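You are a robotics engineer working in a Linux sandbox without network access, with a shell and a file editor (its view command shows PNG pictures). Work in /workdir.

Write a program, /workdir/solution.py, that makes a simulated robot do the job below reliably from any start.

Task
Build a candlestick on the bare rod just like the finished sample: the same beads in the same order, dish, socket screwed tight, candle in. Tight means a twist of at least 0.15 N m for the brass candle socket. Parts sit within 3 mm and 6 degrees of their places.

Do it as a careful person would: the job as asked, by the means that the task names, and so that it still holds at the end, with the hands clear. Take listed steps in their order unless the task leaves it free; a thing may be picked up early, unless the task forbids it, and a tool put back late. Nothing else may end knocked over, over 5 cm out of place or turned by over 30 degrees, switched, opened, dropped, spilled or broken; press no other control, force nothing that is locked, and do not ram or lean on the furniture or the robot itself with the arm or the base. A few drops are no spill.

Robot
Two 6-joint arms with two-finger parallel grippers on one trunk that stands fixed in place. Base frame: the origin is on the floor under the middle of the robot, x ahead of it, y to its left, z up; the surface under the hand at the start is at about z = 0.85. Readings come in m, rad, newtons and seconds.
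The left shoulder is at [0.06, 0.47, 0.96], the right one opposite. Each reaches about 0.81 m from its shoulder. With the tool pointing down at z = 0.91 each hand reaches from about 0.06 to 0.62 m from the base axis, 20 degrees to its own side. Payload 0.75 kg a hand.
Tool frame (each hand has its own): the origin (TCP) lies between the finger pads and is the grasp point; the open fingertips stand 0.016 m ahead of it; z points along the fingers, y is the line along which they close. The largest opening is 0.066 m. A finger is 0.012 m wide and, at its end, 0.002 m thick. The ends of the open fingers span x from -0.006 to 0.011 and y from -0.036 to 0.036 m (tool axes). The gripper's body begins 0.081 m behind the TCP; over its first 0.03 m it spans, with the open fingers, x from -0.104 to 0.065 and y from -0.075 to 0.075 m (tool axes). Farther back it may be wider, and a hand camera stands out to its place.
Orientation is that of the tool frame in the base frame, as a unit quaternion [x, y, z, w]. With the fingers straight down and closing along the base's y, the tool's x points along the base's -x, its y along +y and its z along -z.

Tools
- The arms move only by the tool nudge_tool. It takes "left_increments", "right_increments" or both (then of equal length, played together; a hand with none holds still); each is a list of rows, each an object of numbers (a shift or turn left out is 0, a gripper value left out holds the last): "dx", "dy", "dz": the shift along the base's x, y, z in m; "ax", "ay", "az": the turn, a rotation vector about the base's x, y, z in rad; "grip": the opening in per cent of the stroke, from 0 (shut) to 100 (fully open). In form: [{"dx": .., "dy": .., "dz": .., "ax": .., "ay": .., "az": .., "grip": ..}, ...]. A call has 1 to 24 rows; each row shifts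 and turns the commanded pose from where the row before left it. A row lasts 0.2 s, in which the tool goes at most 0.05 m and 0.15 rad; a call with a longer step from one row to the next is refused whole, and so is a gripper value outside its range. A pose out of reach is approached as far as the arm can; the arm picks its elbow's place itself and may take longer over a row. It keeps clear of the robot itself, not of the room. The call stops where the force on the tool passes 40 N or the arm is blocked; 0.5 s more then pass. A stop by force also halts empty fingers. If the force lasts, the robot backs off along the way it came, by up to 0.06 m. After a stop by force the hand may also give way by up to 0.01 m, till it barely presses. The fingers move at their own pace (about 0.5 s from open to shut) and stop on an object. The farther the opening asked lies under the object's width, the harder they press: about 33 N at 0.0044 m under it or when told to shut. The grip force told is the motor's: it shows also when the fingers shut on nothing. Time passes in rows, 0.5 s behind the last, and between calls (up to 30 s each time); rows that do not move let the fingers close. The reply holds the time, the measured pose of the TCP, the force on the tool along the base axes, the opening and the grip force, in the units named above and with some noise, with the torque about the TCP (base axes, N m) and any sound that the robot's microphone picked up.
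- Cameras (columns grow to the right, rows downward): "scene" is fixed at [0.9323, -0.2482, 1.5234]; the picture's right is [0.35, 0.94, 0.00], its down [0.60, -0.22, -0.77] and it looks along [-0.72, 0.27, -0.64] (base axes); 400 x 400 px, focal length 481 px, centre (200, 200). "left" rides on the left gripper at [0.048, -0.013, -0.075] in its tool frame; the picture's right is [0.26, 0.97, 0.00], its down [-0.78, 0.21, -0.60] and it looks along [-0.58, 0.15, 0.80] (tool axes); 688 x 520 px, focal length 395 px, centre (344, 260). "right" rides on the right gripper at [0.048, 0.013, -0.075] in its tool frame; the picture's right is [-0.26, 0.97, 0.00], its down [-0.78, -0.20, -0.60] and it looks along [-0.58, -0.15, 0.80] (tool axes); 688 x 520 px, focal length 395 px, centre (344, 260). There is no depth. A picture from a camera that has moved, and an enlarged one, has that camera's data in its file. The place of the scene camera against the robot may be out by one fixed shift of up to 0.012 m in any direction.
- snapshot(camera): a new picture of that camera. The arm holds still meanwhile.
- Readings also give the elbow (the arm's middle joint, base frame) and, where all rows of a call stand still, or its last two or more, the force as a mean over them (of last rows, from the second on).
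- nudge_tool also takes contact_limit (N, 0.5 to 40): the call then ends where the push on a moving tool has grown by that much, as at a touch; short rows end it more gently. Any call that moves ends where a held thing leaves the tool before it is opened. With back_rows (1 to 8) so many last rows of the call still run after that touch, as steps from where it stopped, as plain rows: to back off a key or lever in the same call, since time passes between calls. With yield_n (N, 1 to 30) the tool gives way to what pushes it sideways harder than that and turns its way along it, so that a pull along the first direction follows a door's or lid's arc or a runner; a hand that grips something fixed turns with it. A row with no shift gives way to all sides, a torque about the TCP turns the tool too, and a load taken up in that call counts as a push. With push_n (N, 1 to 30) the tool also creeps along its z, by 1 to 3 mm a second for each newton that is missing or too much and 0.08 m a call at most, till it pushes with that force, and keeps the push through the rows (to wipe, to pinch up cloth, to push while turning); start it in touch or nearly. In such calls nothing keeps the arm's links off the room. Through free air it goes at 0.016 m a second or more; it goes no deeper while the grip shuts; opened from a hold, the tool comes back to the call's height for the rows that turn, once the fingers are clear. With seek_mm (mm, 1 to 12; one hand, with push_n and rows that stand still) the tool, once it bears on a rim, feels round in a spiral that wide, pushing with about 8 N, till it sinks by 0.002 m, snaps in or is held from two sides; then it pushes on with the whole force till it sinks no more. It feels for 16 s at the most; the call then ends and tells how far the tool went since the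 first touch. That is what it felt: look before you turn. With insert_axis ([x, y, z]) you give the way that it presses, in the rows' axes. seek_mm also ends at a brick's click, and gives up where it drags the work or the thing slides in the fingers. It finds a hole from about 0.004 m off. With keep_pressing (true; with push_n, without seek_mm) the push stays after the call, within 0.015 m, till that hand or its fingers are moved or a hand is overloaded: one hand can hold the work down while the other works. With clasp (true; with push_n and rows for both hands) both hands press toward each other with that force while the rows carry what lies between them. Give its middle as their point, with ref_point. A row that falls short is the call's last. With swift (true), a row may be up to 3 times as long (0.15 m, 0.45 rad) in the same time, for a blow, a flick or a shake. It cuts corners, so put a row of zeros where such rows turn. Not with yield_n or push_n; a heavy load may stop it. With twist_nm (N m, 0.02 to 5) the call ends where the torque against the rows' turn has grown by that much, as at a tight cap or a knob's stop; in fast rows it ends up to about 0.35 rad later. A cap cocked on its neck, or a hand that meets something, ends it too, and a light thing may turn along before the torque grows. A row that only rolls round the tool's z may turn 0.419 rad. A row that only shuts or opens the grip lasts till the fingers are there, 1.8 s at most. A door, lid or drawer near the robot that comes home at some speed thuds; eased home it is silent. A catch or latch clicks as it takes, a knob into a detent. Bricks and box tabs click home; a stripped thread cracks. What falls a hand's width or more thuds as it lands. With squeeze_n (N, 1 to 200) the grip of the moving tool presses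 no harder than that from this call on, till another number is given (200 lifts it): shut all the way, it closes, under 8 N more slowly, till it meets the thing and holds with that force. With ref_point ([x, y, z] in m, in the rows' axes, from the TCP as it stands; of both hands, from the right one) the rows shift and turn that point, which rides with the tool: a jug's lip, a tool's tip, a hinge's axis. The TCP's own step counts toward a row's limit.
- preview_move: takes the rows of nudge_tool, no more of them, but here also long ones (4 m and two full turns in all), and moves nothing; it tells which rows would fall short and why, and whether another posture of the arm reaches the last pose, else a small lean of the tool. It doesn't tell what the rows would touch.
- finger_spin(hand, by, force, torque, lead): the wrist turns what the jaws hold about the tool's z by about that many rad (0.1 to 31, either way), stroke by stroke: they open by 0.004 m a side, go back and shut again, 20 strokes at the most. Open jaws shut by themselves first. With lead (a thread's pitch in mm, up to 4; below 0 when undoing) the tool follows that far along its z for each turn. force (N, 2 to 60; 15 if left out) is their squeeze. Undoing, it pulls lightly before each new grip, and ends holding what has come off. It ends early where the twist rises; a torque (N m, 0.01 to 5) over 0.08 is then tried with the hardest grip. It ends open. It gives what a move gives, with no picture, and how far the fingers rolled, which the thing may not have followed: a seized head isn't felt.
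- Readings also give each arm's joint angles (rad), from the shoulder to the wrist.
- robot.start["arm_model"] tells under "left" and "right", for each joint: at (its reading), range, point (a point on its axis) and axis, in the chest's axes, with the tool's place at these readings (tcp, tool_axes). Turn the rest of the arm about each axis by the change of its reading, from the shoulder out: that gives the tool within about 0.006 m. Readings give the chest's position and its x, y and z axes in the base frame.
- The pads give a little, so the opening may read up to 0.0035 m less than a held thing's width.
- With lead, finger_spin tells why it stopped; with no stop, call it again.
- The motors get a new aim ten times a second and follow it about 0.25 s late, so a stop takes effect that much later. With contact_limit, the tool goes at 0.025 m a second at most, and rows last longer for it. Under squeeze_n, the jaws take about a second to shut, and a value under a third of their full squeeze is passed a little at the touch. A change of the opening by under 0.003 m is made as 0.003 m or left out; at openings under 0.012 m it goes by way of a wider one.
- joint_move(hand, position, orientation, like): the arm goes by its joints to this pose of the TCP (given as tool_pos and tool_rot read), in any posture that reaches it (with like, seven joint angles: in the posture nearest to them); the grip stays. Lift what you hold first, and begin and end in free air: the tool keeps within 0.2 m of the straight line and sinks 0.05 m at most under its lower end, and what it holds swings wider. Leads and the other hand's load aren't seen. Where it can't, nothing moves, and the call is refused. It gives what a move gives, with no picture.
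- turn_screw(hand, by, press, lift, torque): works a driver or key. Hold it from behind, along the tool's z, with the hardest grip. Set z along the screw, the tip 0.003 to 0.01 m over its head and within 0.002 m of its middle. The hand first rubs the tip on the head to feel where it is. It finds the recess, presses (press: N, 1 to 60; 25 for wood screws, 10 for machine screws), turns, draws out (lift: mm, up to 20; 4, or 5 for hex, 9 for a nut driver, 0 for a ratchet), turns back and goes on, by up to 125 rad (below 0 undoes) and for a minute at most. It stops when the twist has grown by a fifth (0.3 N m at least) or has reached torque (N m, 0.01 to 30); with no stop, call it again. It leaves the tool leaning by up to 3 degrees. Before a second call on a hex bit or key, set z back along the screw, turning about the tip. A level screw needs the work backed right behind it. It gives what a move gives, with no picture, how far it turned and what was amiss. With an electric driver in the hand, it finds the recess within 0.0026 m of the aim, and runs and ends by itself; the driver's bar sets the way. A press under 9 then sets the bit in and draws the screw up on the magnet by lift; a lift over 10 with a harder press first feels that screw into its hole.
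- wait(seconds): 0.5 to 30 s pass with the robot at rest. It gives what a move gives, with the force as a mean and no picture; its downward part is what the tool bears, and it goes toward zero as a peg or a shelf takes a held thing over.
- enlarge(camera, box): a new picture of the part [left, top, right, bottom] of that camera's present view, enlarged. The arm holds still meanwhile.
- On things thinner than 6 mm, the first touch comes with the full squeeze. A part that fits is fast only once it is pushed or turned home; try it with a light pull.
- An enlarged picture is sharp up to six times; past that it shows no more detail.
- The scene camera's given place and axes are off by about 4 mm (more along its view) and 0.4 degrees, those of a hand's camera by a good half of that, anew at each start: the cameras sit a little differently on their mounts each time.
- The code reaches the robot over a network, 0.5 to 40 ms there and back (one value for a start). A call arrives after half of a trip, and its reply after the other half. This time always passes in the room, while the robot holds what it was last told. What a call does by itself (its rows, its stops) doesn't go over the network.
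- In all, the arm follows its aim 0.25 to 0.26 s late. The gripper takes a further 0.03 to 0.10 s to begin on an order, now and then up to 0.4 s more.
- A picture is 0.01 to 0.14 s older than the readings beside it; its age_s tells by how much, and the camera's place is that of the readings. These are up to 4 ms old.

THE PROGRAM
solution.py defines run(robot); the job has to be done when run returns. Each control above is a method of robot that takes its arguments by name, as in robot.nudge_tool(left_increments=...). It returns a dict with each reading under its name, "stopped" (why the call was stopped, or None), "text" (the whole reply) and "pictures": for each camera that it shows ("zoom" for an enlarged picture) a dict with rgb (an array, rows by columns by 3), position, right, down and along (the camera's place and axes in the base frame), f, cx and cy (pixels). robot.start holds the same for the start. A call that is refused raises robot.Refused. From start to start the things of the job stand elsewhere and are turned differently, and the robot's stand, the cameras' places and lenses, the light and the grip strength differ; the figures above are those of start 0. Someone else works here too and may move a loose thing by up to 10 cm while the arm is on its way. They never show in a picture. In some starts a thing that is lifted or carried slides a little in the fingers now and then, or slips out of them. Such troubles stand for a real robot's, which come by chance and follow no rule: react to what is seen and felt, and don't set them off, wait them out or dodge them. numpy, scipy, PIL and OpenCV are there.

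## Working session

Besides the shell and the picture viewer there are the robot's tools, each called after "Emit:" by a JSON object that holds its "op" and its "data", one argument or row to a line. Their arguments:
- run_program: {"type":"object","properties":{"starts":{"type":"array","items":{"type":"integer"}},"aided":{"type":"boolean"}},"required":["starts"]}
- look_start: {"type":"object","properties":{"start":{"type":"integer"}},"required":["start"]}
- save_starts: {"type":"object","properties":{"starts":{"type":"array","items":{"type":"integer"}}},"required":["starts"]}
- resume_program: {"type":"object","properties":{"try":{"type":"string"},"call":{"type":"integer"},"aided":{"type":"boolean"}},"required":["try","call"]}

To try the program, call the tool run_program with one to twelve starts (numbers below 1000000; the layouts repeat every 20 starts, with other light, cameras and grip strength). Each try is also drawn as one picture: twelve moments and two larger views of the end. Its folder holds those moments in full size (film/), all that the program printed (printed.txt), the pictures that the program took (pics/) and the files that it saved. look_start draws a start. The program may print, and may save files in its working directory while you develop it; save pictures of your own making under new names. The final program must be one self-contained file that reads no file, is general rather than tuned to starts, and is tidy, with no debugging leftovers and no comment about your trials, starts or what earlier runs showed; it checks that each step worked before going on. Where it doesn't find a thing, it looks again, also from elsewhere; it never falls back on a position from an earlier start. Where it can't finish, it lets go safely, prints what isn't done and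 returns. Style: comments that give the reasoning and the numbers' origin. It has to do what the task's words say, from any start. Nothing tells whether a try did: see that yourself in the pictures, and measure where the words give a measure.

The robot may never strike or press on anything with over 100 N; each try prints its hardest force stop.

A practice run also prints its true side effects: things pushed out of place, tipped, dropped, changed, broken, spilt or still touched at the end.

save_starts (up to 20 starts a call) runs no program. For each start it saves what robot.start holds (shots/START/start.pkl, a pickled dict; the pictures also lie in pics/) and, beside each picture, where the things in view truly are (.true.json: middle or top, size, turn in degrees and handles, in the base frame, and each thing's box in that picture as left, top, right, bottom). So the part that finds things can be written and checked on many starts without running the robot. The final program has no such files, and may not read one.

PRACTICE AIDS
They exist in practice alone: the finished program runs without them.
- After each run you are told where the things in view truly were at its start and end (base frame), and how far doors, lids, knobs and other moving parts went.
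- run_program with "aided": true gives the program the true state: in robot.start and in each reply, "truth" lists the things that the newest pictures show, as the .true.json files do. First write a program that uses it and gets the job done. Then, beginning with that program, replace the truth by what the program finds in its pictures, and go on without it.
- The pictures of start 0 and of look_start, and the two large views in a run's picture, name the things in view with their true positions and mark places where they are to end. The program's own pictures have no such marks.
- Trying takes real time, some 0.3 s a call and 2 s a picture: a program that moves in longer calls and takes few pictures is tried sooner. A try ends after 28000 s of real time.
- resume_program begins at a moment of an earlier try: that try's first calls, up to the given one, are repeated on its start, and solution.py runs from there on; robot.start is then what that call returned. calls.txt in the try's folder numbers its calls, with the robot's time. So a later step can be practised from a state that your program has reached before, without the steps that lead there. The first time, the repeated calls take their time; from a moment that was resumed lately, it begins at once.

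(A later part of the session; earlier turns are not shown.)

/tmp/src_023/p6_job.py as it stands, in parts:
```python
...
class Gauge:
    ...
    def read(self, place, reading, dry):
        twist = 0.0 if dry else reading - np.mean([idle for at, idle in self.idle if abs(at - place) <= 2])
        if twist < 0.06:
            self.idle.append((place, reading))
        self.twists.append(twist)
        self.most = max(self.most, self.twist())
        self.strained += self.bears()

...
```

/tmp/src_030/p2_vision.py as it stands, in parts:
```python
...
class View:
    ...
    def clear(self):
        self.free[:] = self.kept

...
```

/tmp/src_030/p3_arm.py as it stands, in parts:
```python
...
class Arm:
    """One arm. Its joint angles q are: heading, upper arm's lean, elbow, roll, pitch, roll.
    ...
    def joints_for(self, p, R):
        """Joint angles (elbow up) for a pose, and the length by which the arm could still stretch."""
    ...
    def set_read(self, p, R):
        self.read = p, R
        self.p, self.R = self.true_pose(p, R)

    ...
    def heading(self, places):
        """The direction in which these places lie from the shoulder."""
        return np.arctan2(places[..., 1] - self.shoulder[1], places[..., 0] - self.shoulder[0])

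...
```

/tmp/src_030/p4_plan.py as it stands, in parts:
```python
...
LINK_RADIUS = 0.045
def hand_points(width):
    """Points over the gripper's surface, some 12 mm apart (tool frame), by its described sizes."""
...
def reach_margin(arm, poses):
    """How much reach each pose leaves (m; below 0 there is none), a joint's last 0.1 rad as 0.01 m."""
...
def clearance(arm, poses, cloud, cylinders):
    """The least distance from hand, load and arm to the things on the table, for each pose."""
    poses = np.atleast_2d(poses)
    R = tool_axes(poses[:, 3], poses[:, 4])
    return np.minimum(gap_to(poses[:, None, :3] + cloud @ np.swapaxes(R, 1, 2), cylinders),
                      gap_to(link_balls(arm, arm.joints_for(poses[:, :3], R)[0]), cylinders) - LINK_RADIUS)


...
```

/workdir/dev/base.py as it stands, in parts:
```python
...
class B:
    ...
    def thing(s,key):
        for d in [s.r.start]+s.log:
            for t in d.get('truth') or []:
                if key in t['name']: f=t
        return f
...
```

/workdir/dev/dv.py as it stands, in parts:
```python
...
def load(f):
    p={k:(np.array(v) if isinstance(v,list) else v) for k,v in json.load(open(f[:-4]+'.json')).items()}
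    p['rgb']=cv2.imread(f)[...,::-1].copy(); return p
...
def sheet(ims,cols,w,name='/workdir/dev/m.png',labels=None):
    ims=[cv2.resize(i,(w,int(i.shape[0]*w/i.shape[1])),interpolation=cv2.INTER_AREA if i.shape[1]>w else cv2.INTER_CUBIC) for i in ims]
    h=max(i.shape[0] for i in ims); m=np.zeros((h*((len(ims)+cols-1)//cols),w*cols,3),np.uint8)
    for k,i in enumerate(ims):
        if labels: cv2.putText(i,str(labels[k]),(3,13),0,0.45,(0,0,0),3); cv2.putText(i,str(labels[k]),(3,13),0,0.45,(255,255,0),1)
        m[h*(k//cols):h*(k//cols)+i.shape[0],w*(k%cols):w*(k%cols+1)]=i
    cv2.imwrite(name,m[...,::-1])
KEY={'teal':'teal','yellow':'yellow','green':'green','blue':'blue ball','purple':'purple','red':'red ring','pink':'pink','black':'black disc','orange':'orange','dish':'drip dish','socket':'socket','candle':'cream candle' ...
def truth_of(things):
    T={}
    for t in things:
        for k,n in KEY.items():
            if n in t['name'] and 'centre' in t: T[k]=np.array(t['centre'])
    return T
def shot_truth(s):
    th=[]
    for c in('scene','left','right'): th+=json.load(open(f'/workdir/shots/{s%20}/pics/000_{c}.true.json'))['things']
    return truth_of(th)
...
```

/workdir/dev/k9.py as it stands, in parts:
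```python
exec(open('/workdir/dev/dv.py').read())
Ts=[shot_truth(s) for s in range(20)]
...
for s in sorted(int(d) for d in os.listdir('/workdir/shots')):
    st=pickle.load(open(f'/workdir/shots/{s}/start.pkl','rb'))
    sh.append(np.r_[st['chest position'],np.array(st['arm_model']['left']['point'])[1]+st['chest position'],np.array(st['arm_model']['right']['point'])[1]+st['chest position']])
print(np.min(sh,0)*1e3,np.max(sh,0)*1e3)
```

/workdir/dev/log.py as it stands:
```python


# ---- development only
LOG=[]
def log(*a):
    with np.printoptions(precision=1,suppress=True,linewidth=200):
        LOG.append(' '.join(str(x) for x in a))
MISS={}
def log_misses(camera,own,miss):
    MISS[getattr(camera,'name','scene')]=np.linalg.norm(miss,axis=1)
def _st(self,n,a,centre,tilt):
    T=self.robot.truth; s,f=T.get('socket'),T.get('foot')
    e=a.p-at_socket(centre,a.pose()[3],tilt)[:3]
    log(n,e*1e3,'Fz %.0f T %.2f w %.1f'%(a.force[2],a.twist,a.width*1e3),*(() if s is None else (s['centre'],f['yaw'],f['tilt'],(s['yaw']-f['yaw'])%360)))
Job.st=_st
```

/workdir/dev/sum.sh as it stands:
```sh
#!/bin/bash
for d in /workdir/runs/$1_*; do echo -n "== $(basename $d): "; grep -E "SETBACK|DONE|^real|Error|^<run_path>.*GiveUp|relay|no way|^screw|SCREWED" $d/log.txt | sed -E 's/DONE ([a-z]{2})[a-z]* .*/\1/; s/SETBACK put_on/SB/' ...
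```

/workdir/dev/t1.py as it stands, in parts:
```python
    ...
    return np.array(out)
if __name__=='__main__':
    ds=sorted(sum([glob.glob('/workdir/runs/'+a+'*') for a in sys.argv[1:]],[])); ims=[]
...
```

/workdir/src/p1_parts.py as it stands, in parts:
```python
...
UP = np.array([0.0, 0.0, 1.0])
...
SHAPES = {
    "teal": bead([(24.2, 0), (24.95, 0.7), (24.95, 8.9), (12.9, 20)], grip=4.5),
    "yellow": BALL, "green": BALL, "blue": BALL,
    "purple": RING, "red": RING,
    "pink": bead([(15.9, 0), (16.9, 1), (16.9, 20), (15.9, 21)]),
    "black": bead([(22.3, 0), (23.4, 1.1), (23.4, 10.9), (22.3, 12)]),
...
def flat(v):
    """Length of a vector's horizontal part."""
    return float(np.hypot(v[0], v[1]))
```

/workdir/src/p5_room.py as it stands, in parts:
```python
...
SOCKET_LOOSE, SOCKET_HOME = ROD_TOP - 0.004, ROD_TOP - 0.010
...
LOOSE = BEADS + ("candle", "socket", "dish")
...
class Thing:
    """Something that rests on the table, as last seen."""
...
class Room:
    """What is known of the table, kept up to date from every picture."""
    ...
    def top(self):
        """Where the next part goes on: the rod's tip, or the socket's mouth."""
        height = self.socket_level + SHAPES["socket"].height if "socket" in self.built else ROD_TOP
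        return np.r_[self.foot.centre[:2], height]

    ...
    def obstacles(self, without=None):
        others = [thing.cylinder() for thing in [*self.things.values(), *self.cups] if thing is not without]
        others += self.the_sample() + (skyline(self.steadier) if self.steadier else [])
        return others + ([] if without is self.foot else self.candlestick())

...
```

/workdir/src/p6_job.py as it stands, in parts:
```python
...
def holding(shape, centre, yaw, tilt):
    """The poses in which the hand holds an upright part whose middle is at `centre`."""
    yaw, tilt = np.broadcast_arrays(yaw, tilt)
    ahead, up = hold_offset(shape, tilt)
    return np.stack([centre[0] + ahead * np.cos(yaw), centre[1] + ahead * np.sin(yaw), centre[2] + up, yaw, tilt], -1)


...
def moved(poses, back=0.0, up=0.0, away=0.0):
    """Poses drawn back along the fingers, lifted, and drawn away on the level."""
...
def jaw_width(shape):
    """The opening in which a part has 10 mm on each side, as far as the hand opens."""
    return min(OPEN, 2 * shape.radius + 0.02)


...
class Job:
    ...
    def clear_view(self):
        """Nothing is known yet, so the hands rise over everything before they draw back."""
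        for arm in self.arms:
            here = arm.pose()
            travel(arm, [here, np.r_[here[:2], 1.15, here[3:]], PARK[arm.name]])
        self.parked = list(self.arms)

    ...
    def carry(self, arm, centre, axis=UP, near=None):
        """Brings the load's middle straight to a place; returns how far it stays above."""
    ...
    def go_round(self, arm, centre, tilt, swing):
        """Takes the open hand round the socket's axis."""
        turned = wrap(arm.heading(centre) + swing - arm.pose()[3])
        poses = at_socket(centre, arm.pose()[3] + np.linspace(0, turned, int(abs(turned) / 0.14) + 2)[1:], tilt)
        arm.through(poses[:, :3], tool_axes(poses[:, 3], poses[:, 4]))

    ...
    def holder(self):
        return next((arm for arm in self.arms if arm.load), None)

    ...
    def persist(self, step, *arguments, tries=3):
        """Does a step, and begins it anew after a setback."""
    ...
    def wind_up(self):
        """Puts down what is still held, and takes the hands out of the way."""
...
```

```bash
cd /workdir; cat > dev/layouts.py <<'P'
exec(open('/workdir/dev/dv.py').read())
L=[]
for s in range(20):
    T={}; cups=set()
    for d in sorted(int(d) for d in os.listdir('/workdir/shots')):
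        if d%20==s:
            for c in('scene','left','right'):
                th=json.load(open(f'/workdir/shots/{d}/pics/000_{c}.true.json'))['things']; T.update(truth_of(th))
                cups|={tuple(np.round(t['centre'][:2],2)) for t in th if 'cup' in t['name']}
    o=T['blue']-[.406,-.13,.863] if 'blue' in T else T['block']-[.488,-.22,.862]
    L.append((o,{k:v-o for k,v in T.items()},[np.array(c)-o[:2] for c in cups]))
pickle.dump(L,open('/workdir/dev/layouts.pkl','wb'))
for k in KEY:
    P=np.array([T[k][:2] for o,T,_ in L if k in T])*1e3
    print(k,len(P),'med',np.median(P,0),'min',P.min(0),'max',P.max(0))
print(np.array([o[:2] for o,_,_ in L]).T*1e3)
print({tuple(np.round(c*1e3/5)*5) for _,_,cs in L for c in cs}.__repr__().replace('np.float64',''))
sh=[]
for s in sorted(int(d) for d in os.listdir('/workdir/shots')):
    st=pickle.load(open(f'/workdir/shots/{s}/start.pkl','rb'))
    sh.append(np.r_[st['chest position'],np.array(st['arm_model']['left']['point'])[1]+st['chest position'],np.array(st['arm_model']['right']['point'])[1]+st['chest position']])
print(np.min(sh,0)*1e3,np.max(sh,0)*1e3)
P
python3 dev/layouts.py
```

```text
teal 20 med [ 360. -234.] min [ 316. -370.] max [ 479. -200.]
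yellow 20 med [317.  95.] min [292. -60.] max [409. 245.]
green 20 med [ 408.5 -300.5] min [ 317. -384.] max [ 504. -201.]
blue 20 med [ 406. -130.] min [ 406. -130.] max [ 406. -130.]
purple 20 med [ 493. -112.] min [ 326. -152.] max [521. 104.]
red 20 med [502. -20.] min [502. -20.] max [502. -20.]
pink 20 med [332.  176.5] min [299.  92.] max [503. 245.]
black 20 med [ 330. -130.] min [ 300. -140.] max [350.  14.]
orange 20 med [377.   91.5] min [303. -59.] max [411. 205.]
dish 20 med [482.5  86. ] min [306.  54.] max [496. 212.]
socket 20 med [ 407.5 -307. ] min [ 302. -408.] max [ 515. -205.]
candle 20 med [ 375.5 -297.5] min [ 306. -405.] max [ 515. -148.]
foot 20 med [391.5 -23. ] min [353. -37.] max [406.   5.]
sample 20 med [455. 206.] min [409. 188.] max [469. 216.]
block 20 med [ 488. -220.] min [ 430. -220.] max [ 488. -210.]
[[-50. -50. -50.  50. -50.   0.  50.   0.   0. -50. -50.   0. -50. -50.   0. -50.   0.   0.   0. -50.]
 [ 50. 100.  50. -50.   0.   0. 100. -50.   0. 100.  50. 100.   0. -50. 100.   0.   0. 100.   0.   0.]]
{((590.0), (40.0)), ((590.0), (50.0)), ((600.0), (-50.0)), ((600.0), (140.0)), ((590.0), (240.0)), ((590.0), (230.0))}
[  -0.3   -0.2  959.8   59.7  469.8  959.8   59.7 -470.2  959.8] [   0.2    0.3  960.2   60.2  470.3  960.2   60.2 -469.7  960.2]
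```

```bash
cd /workdir; cat > dev/plansim.py <<'P'
"""Runs the job's planning on made-up layouts, with perfect seeing and moving."""
exec(open('/workdir/dev/dv.py').read())
import time,types,io
from multiprocessing import Pool
LAY=pickle.load(open('/workdir/dev/layouts.pkl','rb')); START=pickle.load(open('/workdir/shots/0/start.pkl','rb'))
RAD={k:SHAPES['foot' if k=='sample' else k].radius for k in KEY}
CUPS=[(.59,.235),(.6,.14),(.59,.045),(.6,-.05)]
def gaps(T,k,p): return min([flat(p-T[j])-RAD[j]-RAD[k] for j in T if j!=k]+[np.hypot(*(p[:2]-c))-.0385-RAD[k] for c in CUPS])
def layout(seed):
    g=np.random.default_rng(seed)
    while True:
        T={}
        for k in ['blue','red','block','foot','sample']+[k for k in g.permutation(list(KEY)) if k not in('blue','red','block','foot','sample')]:
            for _ in range(60):
                p=LAY[g.integers(20)][1][k].copy()
                if k not in('blue','red','block'): p[:2]+=g.uniform(-.008,.008,2)
                if k in('blue','red','block') or gaps(T,k,p)>.02: T[str(k)]=p; break
            else: break
        else: break
    moved_=None
    if g.random()<.5:
        k=str(g.choice([k for k in LOOSE if k not in('blue','red')]+['foot']))
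        for _ in range(100):
            a=g.uniform(0,7); p=T[k]+g.uniform(.04,.1)*np.r_[np.cos(a),np.sin(a),0]
            if gaps(T,k,p)>.015 and .28+RAD[k]<p[0]<.53 and p[1]<.27: T[k]=p; moved_=k; break
    o=np.r_[g.choice([-.05,0,.05]),g.choice([-.05,0,.05,.1]),0]
    return {k:v+o for k,v in T.items()},[np.r_[c,.892]+o for c in CUPS],o,moved_
def through(s,p,R):
    s.q=s.joints_for(p[-1],R[-1])[0]; s.set_read(p[-1],R[-1])
def grip(s,w,**k): s.width=w if w else 2*s.next.radius-.001
def press(s,f): s.push=f
Arm.through=through; Arm.grip=grip; Arm.press=press
Arm.rest=Arm.settle=Arm.look=Arm.line_up=Arm.follow=lambda s,*a,**k:None
Arm.sink=lambda s,d:through(s,[s.p-d*UP],[s.R])
Room.check=lambda s:0
Room.observe=lambda s,v,kinds:{k:types.SimpleNamespace(centre=t.centre,merit=1) for k,t in s.things.items()}
class Sim(Job):
    def pick_up(s,arm,kind,*a): arm.next=SHAPES[kind]; s.truth[kind]=s.room.things[kind]; return Job.pick_up(s,arm,kind,*a)
    def relay(s,kind): s.truth[kind]=s.room.things[kind]; return Job.relay(s,kind)
    def aim(s,arm): return s.room.top()
    def see_load(s,arm): pass
    def check_foot(s): pass
    def st(s,*a): pass
    def enter(s,arm,touching,depth): s.carry(arm,touching-.004*UP); s.on=arm.load.kind; return True
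    def start_thread(s,*a): pass
    def see_socket(s,arm,c): return c
    def find_foot(s,level,other): return s.room.foot
    def locate(s,kind):
        if kind==s.on: return True
        if kind not in s.room.things: t=s.truth[kind]; s.room.things[kind]=Thing(kind,t.centre,t.axis)
        return False
    def tighten(s,arm,centre,tilt,first,last): s.room.socket_level=SOCKET_HOME; s.go_round(arm,centre,tilt,last); return centre,.17
def one(seed):
    T,cups,o,mv=layout(seed); LOG.clear(); MISS.update(left=[0],right=[0]); t0=time.process_time()
    job=Sim(types.SimpleNamespace(start=START,n=0,clock=0)); room=job.room; job.truth={}; job.on=None
    for k,p in T.items():
        if k in('foot','sample'): setattr(room,k,Thing('foot',np.r_[p[:2],.862]))
        else: room.things[k]=Thing(k,p)
    room.cups=[Thing('cup',c) for c in cups]
    room.ground=cv2.convexHull(np.float32([p[:2] for p in T.values()])); job.to_do='teal yellow purple pink black orange green dish socket candle'.split()
    res='ok'
    with contextlib.redirect_stdout(io.StringIO()):
        try:
            job.clear_view()
            while job.to_do: job.persist(job.put_on,job.to_do[0],tries=10); job.to_do.pop(0)
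            job.wind_up()
            if len(job.parked)<2: res='NOT PARKED'
        except GiveUp as e: res='FAIL %s %s %s'%(job.to_do[0],e,'holding' if job.holder() else '')
    global JOB; JOB=job
    ev=[l.replace('SETBACK put_on','SB')[:48] for l in LOG if l.startswith(('SETBACK','relay')) or 'merit -inf' in l]
    return seed,res,o[:2]*1e3,mv,ev,time.process_time()-t0
if __name__=='__main__':
    seeds=range(int(sys.argv[1]),int(sys.argv[2])) if len(sys.argv)==3 and sys.argv[1][0]!='=' else [int(a.strip('=')) for a in sys.argv[1:]]
    n=bad=0
    with Pool(2) as P:
        for seed,res,o,mv,ev,t in P.imap(one,seeds):
            n+=1; bad+=res!='ok'
            if res!='ok' or any(e[:5]!='relay' for e in ev): print(seed,res,o,mv,'%.0fs'%t,len(ev),list(dict.fromkeys(ev))[:4],flush=True)
    print(bad,'of',n)
P
export OMP_NUM_THREADS=1 OPENBLAS_NUM_THREADS=1; time python3 dev/plansim.py 0 100
```

```text
multiprocessing.pool.RemoteTraceback: 
"""
Traceback (most recent call last):
  File "/workdir/dev/plansim.py", line 65, in one
    while job.to_do: job.persist(job.put_on,job.to_do[0],tries=10); job.to_do.pop(0)
                     ~~~~~~~~~~~^^^^^^^^^^^^^^^^^^^^^^^^^^^^^^^^^^
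  File "/workdir/src/p6_job.py", line 765, in persist
    return step(*arguments)
  File "/workdir/src/p6_job.py", line 789, in put_on
    self.screw()
    ~~~~~~~~~~^^
  File "/workdir/src/p6_job.py", line 701, in screw
    self.steady(arm.other)
    ~~~~~~~~~~~^^^^^^^^^^^
  File "/workdir/src/p6_job.py", line 680, in steady
    view = arm.look(); view.block(column(*room.foot.centre[:2], 0.025, ROD_TOP, FOOT_TOP)); fit = fit_part(view, "foot", room.foot.centre, UP, 0.004, 0.01, 0.006); log("   foot sup %.2f seen %.2f" % (fit.support, fit.seen), (fit.centre - room.foot.centre) * 1e3, arm.q * 100)  #DEV
                       ^^^^^^^^^^
AttributeError: 'NoneType' object has no attribute 'block'
"""

The above exception was the direct cause of the following exception:

Traceback (most recent call last):
  File "/workdir/dev/plansim.py", line 76, in <module>
    for seed,res,o,mv,ev,t in P.imap(one,seeds):
                              ~~~~~~^^^^^^^^^^^
AttributeError: 'NoneType' object has no attribute 'block'

real	0m2.388s
user	0m4.290s
sys	0m0.103s
```

```bash
cd /workdir; sed -i '/view = arm.look(); view.block(column/d' src/p6_job.py; export OMP_NUM_THREADS=1 OPENBLAS_NUM_THREADS=1; time python3 dev/plansim.py 0 200
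```

```text
13 FAIL dish there is no free way holding [ 0. 50.] foot 6s 10 ["SB ('dish',) there is no free way 0"]
14 FAIL teal no hand can bring the teal bead to the rod  [50.  0.] None 14s 10 ["SB ('teal',) no hand can bring the teal bead to "]
17 FAIL dish no hand can bring the dish to the rod  [ 50. -50.] None 22s 10 ["SB ('dish',) no hand can bring the dish to the r"]
28 FAIL dish no hand can bring the dish to the rod  [ 0. 50.] None 30s 10 ["SB ('dish',) no hand can bring the dish to the r"]
30 FAIL dish no hand can bring the dish to the rod  [  0. -50.] dish 43s 10 ["SB ('dish',) no hand can bring the dish to the r"]
34 FAIL green no hand can bring the green bead to the rod  [  0. -50.] green 45s 10 ["SB ('green',) no hand can bring the green bead t"]
57 FAIL purple there is no free way  [ 50. 100.] candle 4s 10 ["SB ('purple',) there is no free way 0"]
66 FAIL dish no hand can bring the dish to the rod  [ 50. -50.] purple 50s 10 ["SB ('dish',) no hand can bring the dish to the r"]
89 FAIL dish no hand can bring the dish to the rod  [ 0. 50.] None 44s 10 ["SB ('dish',) no hand can bring the dish to the r"]
96 FAIL dish there is no free way  [50. 50.] pink 5s 10 ["SB ('dish',) there is no free way 0"]
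104 FAIL orange no hand can bring the orange bead to the rod  [50. 50.] foot 38s 10 ["SB ('orange',) no hand can bring the orange bead"]
115 FAIL dish no hand can bring the dish to the rod  [-50. 100.] dish 14s 10 ["SB ('dish',) no hand can bring the dish to the r"]Shell command timed out.
Tool interaction exceeded 880.0 seconds.
```

```bash

```

```text
(no output)
```

```bash
cd /workdir; pkill -f plansim; cat > dev/k9.py <<'P'
exec(open('/workdir/dev/plansim.py').read().split("if __name__")[0])
G=[sorted((round(1e3*gaps(T,k,T[k])),k) for k in T if k not in('blue','red','block'))[:2] for o,T,_ in LAY]
print(G)
print([ (round(1e3*(flat(T['dish']-T['sample']))),round(1e3*flat(T['dish']-T['foot'])),tuple(np.round(T['dish'][:2]*1e3).astype(int).tolist())) for o,T,_ in LAY])
def plot(T,cups,label):
    im=np.full((330,600,3),255,np.uint8); u=lambda p:(int(260-p[1]*620),int(460-p[0]*620))
    for k,p in [*T.items(),*[('cup',c) for c in cups]]:
        cv2.circle(im,u(p),int(620*RAD.get(k,.0385)),(200,0,0) if k in label else (0,0,0),1); cv2.putText(im,k[:3],np.array(u(p))-[9,-3],0,.33,(0,0,200))
    cv2.putText(im,label,(5,320),0,.5,(0,0,0)); return im
ims=[]
for s,k in ((13,'dish'),(14,'teal'),(17,'dish'),(28,'dish'),(30,'dish'),(34,'green'),(57,'purple'),(66,'dish'),(89,'dish'),(96,'dish'),(104,'orange'),(115,'dish')):
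    T,cups,o,mv=layout(s); ims.append(plot(T,cups,f'{s} {k} {o[:2]}'))
sheet(ims,3,600)
P
timeout 100 python3 dev/k9.py
```

```text
[[(24, 'foot'), (24, 'yellow')], [(17, 'green'), (21, 'foot')], [(22, 'foot'), (27, 'black')], [(17, 'purple'), (26, 'dish')], [(21, 'purple'), (24, 'dish')], [(27, 'foot'), (30, 'orange')], [(20, 'black'), (22, 'socket')], [(18, 'black'), (23, 'foot')], [(21, 'foot'), (28, 'purple')], [(26, 'orange'), (26, 'yellow')], [(25, 'black'), (25, 'teal')], [(25, 'green'), (34, 'foot')], [(30, 'black'), (30, 'purple')], [(21, 'purple'), (22, 'socket')], [(25, 'foot'), (25, 'orange')], [(24, 'teal'), (26, 'black')], [(25, 'dish'), (30, 'purple')], [(31, 'black'), (31, 'foot')], [(18, 'foot'), (18, 'yellow')], [(-40, 'candle'), (24, 'black')]]
[(126, 145, (491, 85)), (132, 149, (483, 80)), (120, 138, (494, 91)), (105, 120, (438, 85)), (121, 182, (496, 101)), (123, 137, (475, 101)), (120, 144, (484, 93)), (144, 230, (306, 212)), (120, 136, (487, 76)), (106, 169, (488, 100)), (133, 141, (480, 66)), (141, 164, (489, 70)), (123, 119, (427, 89)), (136, 150, (494, 64)), (113, 125, (451, 87)), (122, 141, (459, 89)), (155, 132, (479, 54)), (123, 135, (485, 74)), (110, 155, (482, 108)), (134, 122, (457, 75))]
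```

View /workdir/dev/m.png

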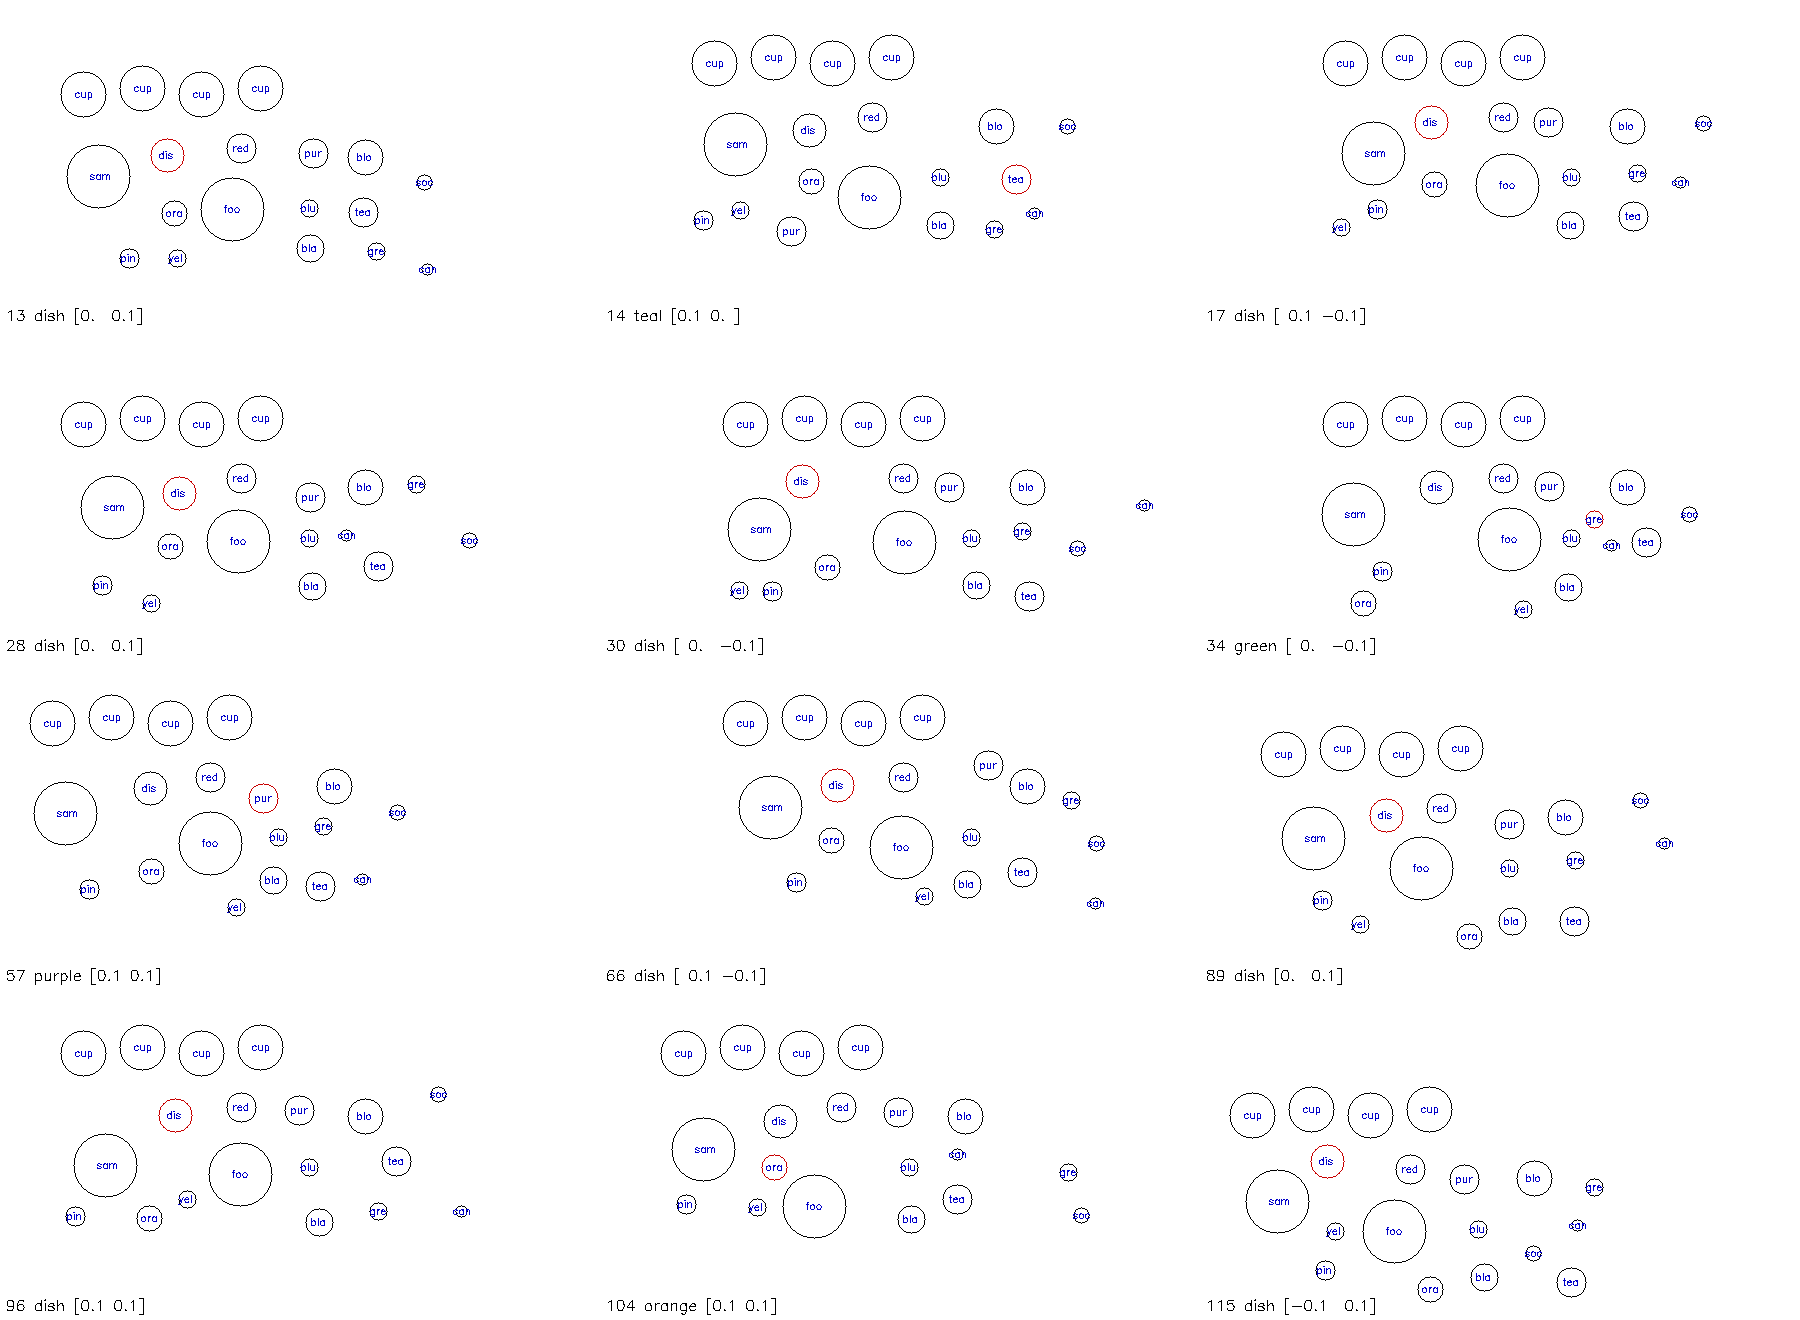

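```bash
cd /workdir; cat > dev/k9.py <<'P'
exec(open('/workdir/dev/plansim.py').read().split("if __name__")[0])
def setup(seed,kind):
    T,cups,o,mv=layout(seed)
    job=Sim(types.SimpleNamespace(start=START,n=0,clock=0)); room=job.room
    order='teal yellow purple pink black orange green dish socket candle'.split(); room.built=order[:order.index(kind)]
    for k,p in T.items():
        if k in('foot','sample'): setattr(room,k,Thing('foot',np.r_[p[:2],.862]))
        elif k not in room.built: room.things[k]=Thing(k,p)
    room.cups=[Thing('cup',c) for c in cups]; return job
if __name__=='__main__':
  print(setup(13,'dish').arms[0].limits*100)
  for s,k in ((13,'dish'),(14,'teal'),(17,'dish'),(28,'dish'),(30,'dish'),(34,'green'),(57,'purple'),(66,'dish'),(89,'dish'),(96,'dish'),(104,'orange'),(115,'dish')):
    job=setup(s,k); thing=job.room.things[k]; print(s,k)
    for arm in job.arms:
        out=[]
        for tilt in (-.45,-.3,-.15,0,.15,.3,.45,.6,.8):
            sw=np.arange(-3.1,3.11,.05); poses=holding(thing.shape,thing.centre,arm.heading(thing.centre)+sw,tilt)
            st=[moved(poses,back=b) for b in(0,.015,.03,.05)]+[moved(poses,up=.04)]
            reach=np.min([reach_margin(arm,x) for x in st],0); gap=np.min([clearance(arm,x,hand_points(jaw_width(thing.shape)),job.room.obstacles(without=thing)) for x in st],0)
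            gap[reach<.006]=-1; i=np.argmax(gap); out.append('%.2f:%s'%(tilt,'%.0f@%.1f'%(gap[i]*1e3,sw[i]) if gap[i]>0 else '-'))
        print('  ',arm.name[0],' '.join(out))
P
OMP_NUM_THREADS=1 timeout 500 python3 dev/k9.py
```

```text
[[-305.4  305.4]
 [-161.9  141.8]
 [ -16.1  291.1]
 [-305.4  305.5]
 [-183.3  219.8]
 [-305.5  305.3]]
13 dish
   l -0.45:7@-2.6 -0.30:9@-2.1 -0.15:13@-2.2 0.00:10@-2.9 0.15:13@0.9 0.30:13@1.0 0.45:7@0.6 0.60:7@0.6 0.80:3@0.5
   r -0.45:- -0.30:- -0.15:- 0.00:- 0.15:- 0.30:- 0.45:- 0.60:- 0.80:-
14 teal
   l -0.45:- -0.30:- -0.15:- 0.00:- 0.15:- 0.30:- 0.45:- 0.60:- 0.80:-
   r -0.45:26@-0.0 -0.30:26@0.1 -0.15:15@0.1 0.00:19@2.9 0.15:29@2.9 0.30:37@2.9 0.45:29@2.9 0.60:14@2.7 0.80:5@-2.0
17 dish
   l -0.45:- -0.30:- -0.15:- 0.00:- 0.15:- 0.30:- 0.45:- 0.60:- 0.80:-
   r -0.45:- -0.30:- -0.15:- 0.00:- 0.15:- 0.30:- 0.45:- 0.60:- 0.80:-
28 dish
   l -0.45:2@-2.6 -0.30:2@-2.6 -0.15:13@-1.0 0.00:11@-1.1 0.15:13@1.5 0.30:4@1.1 0.45:1@0.6 0.60:1@0.6 0.80:1@0.6
   r -0.45:- -0.30:- -0.15:- 0.00:- 0.15:- 0.30:- 0.45:- 0.60:- 0.80:-
30 dish
   l -0.45:1@-1.7 -0.30:- -0.15:- 0.00:- 0.15:- 0.30:- 0.45:1@1.5 0.60:3@1.5 0.80:1@1.3
   r -0.45:- -0.30:- -0.15:- 0.00:- 0.15:- 0.30:- 0.45:- 0.60:- 0.80:-
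34 green
   l -0.45:- -0.30:- -0.15:- 0.00:- 0.15:- 0.30:- 0.45:- 0.60:- 0.80:-
   r -0.45:13@-1.0 -0.30:12@-0.8 -0.15:4@-0.7 0.00:6@2.6 0.15:10@2.4 0.30:14@2.3 0.45:14@2.2 0.60:11@2.0 0.80:2@2.2
57 purple
   l -0.45:3@-2.7 -0.30:- -0.15:- 0.00:- 0.15:- 0.30:- 0.45:3@0.4 0.60:- 0.80:-
   r -0.45:13@3.0 -0.30:- -0.15:- 0.00:- 0.15:- 0.30:- 0.45:15@0.0 0.60:12@-0.2 0.80:9@-0.3
66 dish
   l -0.45:3@-2.5 -0.30:- -0.15:- 0.00:- 0.15:- 0.30:- 0.45:3@0.7 0.60:3@0.7 0.80:2@0.7
   r -0.45:- -0.30:- -0.15:- 0.00:- 0.15:- 0.30:- 0.45:- 0.60:- 0.80:-
89 dish
   l -0.45:- -0.30:- -0.15:2@-2.5 0.00:9@0.5 0.15:5@0.7 0.30:- 0.45:- 0.60:- 0.80:-
   r -0.45:- -0.30:- -0.15:- 0.00:- 0.15:- 0.30:- 0.45:- 0.60:- 0.80:-
96 dish
   l -0.45:6@-2.6 -0.30:14@-2.2 -0.15:11@-2.2 0.00:- 0.15:13@1.1 0.30:19@0.9 0.45:5@0.6 0.60:5@0.5 0.80:4@0.6
   r -0.45:- -0.30:- -0.15:- 0.00:- 0.15:- 0.30:- 0.45:- 0.60:- 0.80:-
104 orange
   l -0.45:- -0.30:7@0.7 -0.15:10@1.4 0.00:8@-1.0 0.15:10@-2.4 0.30:8@-2.5 0.45:- 0.60:- 0.80:-
   r -0.45:- -0.30:- -0.15:- 0.00:- 0.15:- 0.30:- 0.45:- 0.60:- 0.80:-
115 dish
   l -0.45:- -0.30:- -0.15:1@-1.8 0.00:- 0.15:- 0.30:0@1.4 0.45:1@1.2 0.60:- 0.80:-
   r -0.45:- -0.30:- -0.15:- 0.00:- 0.15:- 0.30:- 0.45:- 0.60:- 0.80:-
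```

```bash
cd /workdir; cat > dev/k10.py <<'P'
exec(open('/workdir/dev/k9.py').read().split("if __name__=='__main__':\n  print")[0])
for s,k in ((17,'dish'),(30,'dish'),(66,'dish'),(115,'dish'),(89,'dish')):
  for mode in ('as is','bare rod','thin links','rim'):
    job=setup(s,k); thing=job.room.things[k]; LINK_RADIUS=.03 if mode=='thin links' else .045
    if mode=='bare rod': job.room.built=[]
    out=[]
    for arm in job.arms:
        best=(-1,)
        for tilt in (-.45,-.3,-.15,0,.15,.3,.45,.6,.8):
          for side in ((1,-1) if mode=='rim' else (0,)):
            sw=np.arange(-3.1,3.11,.05); poses=holding(thing.shape,thing.centre,arm.heading(thing.centre)+sw,tilt)
            poses[:,:2]+=side*.027*np.c_[-np.sin(poses[:,3]),np.cos(poses[:,3])]
            st=[moved(poses,back=b) for b in(0,.015,.03,.05)]+[moved(poses,up=.04)]
            reach=np.min([reach_margin(arm,x) for x in st],0); gap=np.min([clearance(arm,x,hand_points(.022 if side else jaw_width(thing.shape)),job.room.obstacles(without=thing)) for x in st],0)
            gap[reach<.006]=-1; i=np.argmax(gap); best=max(best,(round(float(gap[i]*1e3)),tilt,round(float(sw[i]),1),side))
        out.append(best)
    print(s,mode,out)
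P
OMP_NUM_THREADS=1 timeout 500 python3 dev/k10.py; sed -n 14,80p src/p1_parts.py; grep -h -B1 -A12 "isn't where it was" runs/0[23]*/log.txt | grep -E "^pick" | cut -c1-70 | head -60
```

```text
17 as is [(-1,), (-1,)]
17 bare rod [(5, 0.8, 1.0, 0), (4, 0.8, -0.5, 0)]
17 thin links [(-1,), (-1,)]
17 rim [(8, 0.8, 0.5, -1), (-1,)]
30 as is [(3, 0.6, 1.5, 0), (-1,)]
30 bare rod [(6, 0.8, 1.4, 0), (2, 0.8, -0.3, 0)]
30 thin links [(5, 0.8, 1.4, 0), (2, 0.8, -0.3, 0)]
30 rim [(19, -0.45, -2.0, 1), (8, 0.8, -0.7, -1)]
66 as is [(3, 0.6, 0.7, 0), (-1,)]
66 bare rod [(8, 0.6, 0.9, 0), (7, 0.8, -0.7, 0)]
66 thin links [(3, 0.6, 0.7, 0), (-1,)]
66 rim [(7, 0.8, 0.3, -1), (-1,)]
115 as is [(1, 0.45, 1.2, 0), (-1,)]
115 bare rod [(1, 0.6, 1.1, 0), (-1,)]
115 thin links [(1, 0.45, 1.2, 0), (-1,)]
115 rim [(14, 0.3, 0.7, -1), (-1,)]
89 as is [(9, 0, 0.5, 0), (-1,)]
89 bare rod [(18, 0.15, 0.8, 0), (-1,)]
89 thin links [(13, 0, 0.6, 0), (-1,)]
89 rim [(7, 0, 1.6, 1), (-1,)]
class Setback(Exception):
    """A step didn't work out; it is to be tried anew after a fresh look."""


class Lost(Setback):
    """The candlestick isn't where it was last seen."""


class GiveUp(Exception):
    """The job can't be finished."""


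# ----------------------------------------------------------------------------------------
# The parts: all are solids of revolution. Sizes in mm, measured in close-up pictures.
# ----------------------------------------------------------------------------------------

class Shape:
    """A convex solid of revolution whose origin is the middle of its axis."""

    def __init__(self, profile, rings=(), grip=None):
        profile = np.array(profile, float) * MM
        self.height = profile[:, 1].max()
        self.radius = profile[:, 0].max()
        self.profile = profile - [0, self.height / 2]
        # Sharp circles inside the outline: radius, height, face (1 top, -1 bottom, 0 side), is a hole.
        self.rings = [(r * MM, z * MM - self.height / 2, face, hole) for r, z, face, hole in rings]
        # Height over its bottom at which the fingers take it.
        self.grip = self.height / 2 if grip is None else grip * MM
        self.reversible = np.allclose(self.profile[::-1] * [1, -1], self.profile)

    def rest(self, axis):
        """The height of its middle when it lies on the table with this axis."""
        return TABLE + np.max(self.profile @ [flat(axis), -axis[2]])


def rounded(radius, height, bulge, reach=90.0):
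    """Profile whose side is an elliptic arc that stands out by `bulge`."""
    a = np.radians(np.linspace(-reach, reach, 17))
    return np.c_[radius - bulge * (1 - np.cos(a)), height / 2 * (1 + np.sin(a) / np.sin(a[-1]))]


def bead(profile, grip=None):
    top = max(z for _, z in profile)
    return Shape(profile, [(3.6, top, 1, True), (3.6, 0, -1, True)], grip)


BALL = bead(rounded(15.5, 26, 14.7, 60.4))
RING = bead(rounded(24.45, 15, 6.9, 85))
SHAPES = {
    "teal": bead([(24.2, 0), (24.95, 0.7), (24.95, 8.9), (12.9, 20)], grip=4.5),
    "yellow": BALL, "green": BALL, "blue": BALL,
    "purple": RING, "red": RING,
    "pink": bead([(15.9, 0), (16.9, 1), (16.9, 20), (15.9, 21)]),
    "black": bead([(22.3, 0), (23.4, 1.1), (23.4, 10.9), (22.3, 12)]),
    "orange": bead([(11.9, 0), (22, 5.9), (22, 14.1), (11.9, 20)]),
    "dish": Shape([(27.4, 0), (27.85, 0.5), (27.85, 8.2)], [(3.5, 3, 1, False), (24.3, 8.2, 1, False)]),
    "socket": Shape([(8.5, 0), (13.55, 6.2), (13.75, 30)],
                    [(10.9, 28.8, 1, True), (13.75, 30, 0, False), (13.55, 6.2, 0, False)], grip=18),
    "candle": Shape([(8.2, 0), (10.45, 2.3), (10.45, 68), (7.8, 76.3), (2.5, 80)], grip=40),
    "foot": Shape([(51.5, 0), (51.9, 2), (51.9, 14.9), (50.5, 17), (30, 22), (10, 24)]),
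    "cup": Shape([(26, 0), (38.5, 83)]),
    "block": Shape([(30, 0), (30, 24)]),
}
BEADS = ("teal", "green", "blue", "purple", "red", "pink", "orange", "yellow", "black")
GREY = ("black", "foot")

# Colour of each kind once the table is balanced to white: ranges of hue (degrees),
pick dish left yaw 0.14 tilt 0.30 [479.6 178.7 854.1] [ 5.  -1.8  0. ]
pick dish left yaw 0.15 tilt 0.30 [484.8 176.9 854.1] [ 0.1 -0.1  0. ]
pick yellow right yaw 1.15 tilt 0.60 [317.6 110.5 863. ] [ 0.7 -4.6  0
pick yellow right yaw 1.15 tilt 0.60 [318.2 105.3 863. ] [ 0.2  0.5 -0
pick socket left yaw -0.62 tilt 0.60 [149.6  31.7 865. ] False 2 miss 
pick socket left yaw -0.62 tilt 0.60 [149.8  31.9 865. ] False 2 miss 
pick socket left yaw -0.62 tilt 0.60 [149.7  31.9 865. ] False 2 miss 
pick socket left yaw -0.62 tilt 0.60 [149.2  31.9 865. ] False 2 miss 
pick socket left yaw -0.62 tilt 0.60 [149.2  31.9 865. ] False 2 miss 
pick socket left yaw -0.62 tilt 0.60 [149.2  31.9 865. ] False 2 miss 
pick socket left yaw -0.62 tilt 0.60 [149.1  31.9 865. ] False 2 miss 
pick pink left yaw -0.10 tilt 0.60 [292.2 205.3 860.5] [ 0.4  6.1 -0. 
pick pink left yaw -0.09 tilt 0.60 [292.2 211.3 860.5] [-0.1 -0.  -0. 
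pick yellow right yaw 1.05 tilt 0.60 [295.  140.6 863. ] [-1.2 10.2 -0
pick yellow right yaw 1.21 tilt 0.60 [293.9 151.  863. ] [-0.  0. -0.]
pick dish left yaw -0.11 tilt 0.60 [447.3 138.1 854.1] [1.9 4.9 0. ] 2
pick dish left yaw -0.10 tilt 0.60 [449.3 143.2 854.1] [0.1 0.2 0. ] 2
pick pink left yaw -1.29 tilt 0.80 [384.2 202.7 860.5] [-0.4 -8.2 -0. 
pick pink left yaw -1.31 tilt 0.80 [383.8 193.9 860.5] [ 0.2 -0.2  0. 
pick yellow left yaw -0.35 tilt 0.60 [359.2  51.3 863. ] False 2 miss 
pick yellow left yaw -0.36 tilt 0.60 [371.1  23.9 863. ] [-0. -0.  0.]
pick yellow left yaw -0.75 tilt 0.60 [398.4  42.4 863. ] [2.9 5.8 0. ]
pick yellow left yaw -0.44 tilt 0.60 [400.9  48.6 863. ] [ 0.4 -0.2 -0
pick black left yaw -0.61 tilt 0.60 [343.9 -41.7 855.9] False 3 miss 0
pick black right yaw 0.46 tilt 0.70 [326.6   7.8 856. ] (array([-0.3, 
pick orange left yaw -0.29 tilt 0.60 [353.7 203.5 860. ] False 1 miss 
pick orange left yaw -1.84 tilt 0.30 [382.4 144.5 860. ] (array([-0.3,
pick socket left yaw -0.98 tilt 0.60 [ 328.7 -104.4  865. ] False 1 mi
pick socket left yaw -0.54 tilt 0.60 [296.8 -41.9 865. ] (array([-0.2,
pick green right yaw 0.15 tilt 0.60 [ 265.2 -213.8  863.1] False 1 mis
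pick green right yaw -0.59 tilt 0.60 [ 336.1 -206.1  863. ] (array([ 0
pick yellow right yaw 0.57 tilt 0.60 [261.7   7.1 863.1] False 3 miss 
pick yellow left yaw -0.31 tilt 0.60 [280.4  79.2 863.1] (array([ 0.7,
pick green right yaw 1.13 tilt 0.60 [144.7 123.7 863. ] False 0 miss 0
pick green right yaw -1.66 tilt -0.26 [ 610.5 -254.   865.3] False 0 m
pick green right yaw 1.13 tilt 0.60 [144.7 123.7 863. ] False 0 miss 0
pick green right yaw 1.13 tilt 0.60 [144.7 123.7 863. ] False 0 miss 0
pick green right yaw 1.13 tilt 0.60 [144.7 123.7 863. ] False 0 miss 0
pick green right yaw 1.13 tilt 0.60 [144.7 123.7 863. ] False 0 miss 0
pick green right yaw 1.13 tilt 0.60 [144.7 123.7 863. ] False 0 miss 0
pick green right yaw 1.13 tilt 0.60 [144.7 123.7 863. ] False 0 miss 0
pick green left yaw -2.09 tilt -0.47 [300.3 101.  865.5] (array([-5.3,
pick green left yaw -2.06 tilt -0.28 [295.4 106.6 865.5] (array([0., 0
pick socket left yaw -1.40 tilt 0.57 [530.  162.3 863.7] (array([-4.7,
pick socket right yaw 3.15 tilt -0.32 [ 498.8 -343.9  863.8] (array([-
pick socket right yaw 3.13 tilt -0.32 [ 498.8 -343.8  863.8] (array([-
pick socket right yaw 3.14 tilt -0.32 [ 498.8 -343.8  863.8] (array([-
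pick socket right yaw 1.84 tilt 0.60 [232.2  26.8 865. ] False 0 miss 
pick socket right yaw 2.61 tilt -0.47 [232.1  25.7 863.8] False 0 miss
pick socket right yaw -0.47 tilt 0.33 [ 638.2 -388.5  863.8] False 0 m
pick socket right yaw -0.46 tilt 0.33 [ 637.7 -386.   863.8] False 0 m
pick socket right yaw -0.45 tilt 0.33 [ 638.6 -385.4  863.8] False 0 m
pick teal right yaw -0.09 tilt 0.60 [ 353.7 -241.   860.1] False 3 mis
pick teal right yaw -0.19 tilt 0.60 [ 324.3 -305.9  860. ] (array([ 0.
pick dish right yaw 1.20 tilt 0.60 [303.7 162.9 854.1] (array([ 4.1, -
pick dish right yaw 1.20 tilt 0.60 [307.5 159.9 854.1] (array([-0.3, -
```

```bash
cd /workdir; cat src/p0_head.py; grep -n "travel(\|way_to(\|2 \* shape.radius\|shape.radius \* 2\|SWINGS\|best_carry\|at_table\|grasps(" src/*.py | cut -c1-170
```

```text
"""Builds a candlestick like the sample: beads, dish, socket screwed tight, candle.

1. The fixed camera finds the things on the table, by colour and by their fitted outlines.
2. The arms' readings are off by more than a bead's hole allows. So each hand looks at the
   beads from several postures, and the errors of both arms and all cameras are solved for.
3. A hand camera reads the order of the beads from the sample.
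4. Each part is looked at again, picked up, measured in the fingers against the rod's tip,
   lowered on, and then seen to sit in its place.
5. One hand holds the foot down while the other screws the socket on in strokes, till the
   wrist's readings prove the twist.

A step that fails is begun anew from a fresh look, with the part wherever it has got to.
Lengths are in m, angles in rad and forces in N, unless said otherwise.
"""
src/p4_plan.py:139:def travel(arm, way):
src/p6_job.py:10:SWINGS = np.arange(-1.35, 1.36, 0.15)       # yaws that are tried, against the arm's own heading
src/p6_job.py:41:def grasps(arm, thing, grip):
src/p6_job.py:44:        return holding(thing.shape, thing.centre, arm.heading(thing.centre) + SWINGS, grip)
src/p6_job.py:101:    return min(OPEN, 2 * shape.radius + 0.02)
src/p6_job.py:106:    return -0.005 < arm.width - 2 * shape.radius < 0.002
src/p6_job.py:144:    def way_to(self, arm, goal):
src/p6_job.py:157:        way = self.way_to(arm, goal)
src/p6_job.py:159:        travel(arm, way)
src/p6_job.py:163:            travel(arm, self.way_to(arm, PARK[arm.name]))
src/p6_job.py:170:            travel(arm, [here, np.r_[here[:2], 1.15, here[3:]], PARK[arm.name]])
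src/p6_job.py:264:    def at_table(self, arm, thing, grip):
src/p6_job.py:266:        poses = grasps(arm, thing, grip)
src/p6_job.py:279:        poses = holding(shape, room.top() + shape.height / 2 * UP, arm.heading(room.top()) + SWINGS, grip)
src/p6_job.py:292:    def best_carry(self, thing, at_goal):
src/p6_job.py:296:            merit, pose = self.at_table(arm, thing, grip)
src/p6_job.py:319:            second = self.best_carry(place, lambda *way: at_rod[way])[0]
src/p6_job.py:321:                first = self.best_carry(thing, lambda arm, grip: self.at_table(arm, place, grip)[0])
src/p6_job.py:332:        self.set_down(arm, place, self.at_table(arm, place, grip)[1])
src/p6_job.py:359:        goal = min(grasps(arm, thing, grip), key=lambda pose: np.abs(pose - planned)[3:].sum())
src/p6_job.py:364:        log("   width %.1f" % (arm.width * 1e3), "of %.1f" % (shape.radius * 2e3), (arm.p - goal[:3]) * 1e3)  #DEV
src/p6_job.py:375:            merit, arm, grip, pose = self.best_carry(thing, lambda arm, grip: self.at_rod(arm, kind, grip)[0])
src/p6_job.py:399:        options = [(*self.at_table(arm, place, grip), place) for place in places]
src/p6_job.py:670:        poses = on_foot(room.foot.centre, arm.heading(room.foot.centre) + SWINGS)
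```

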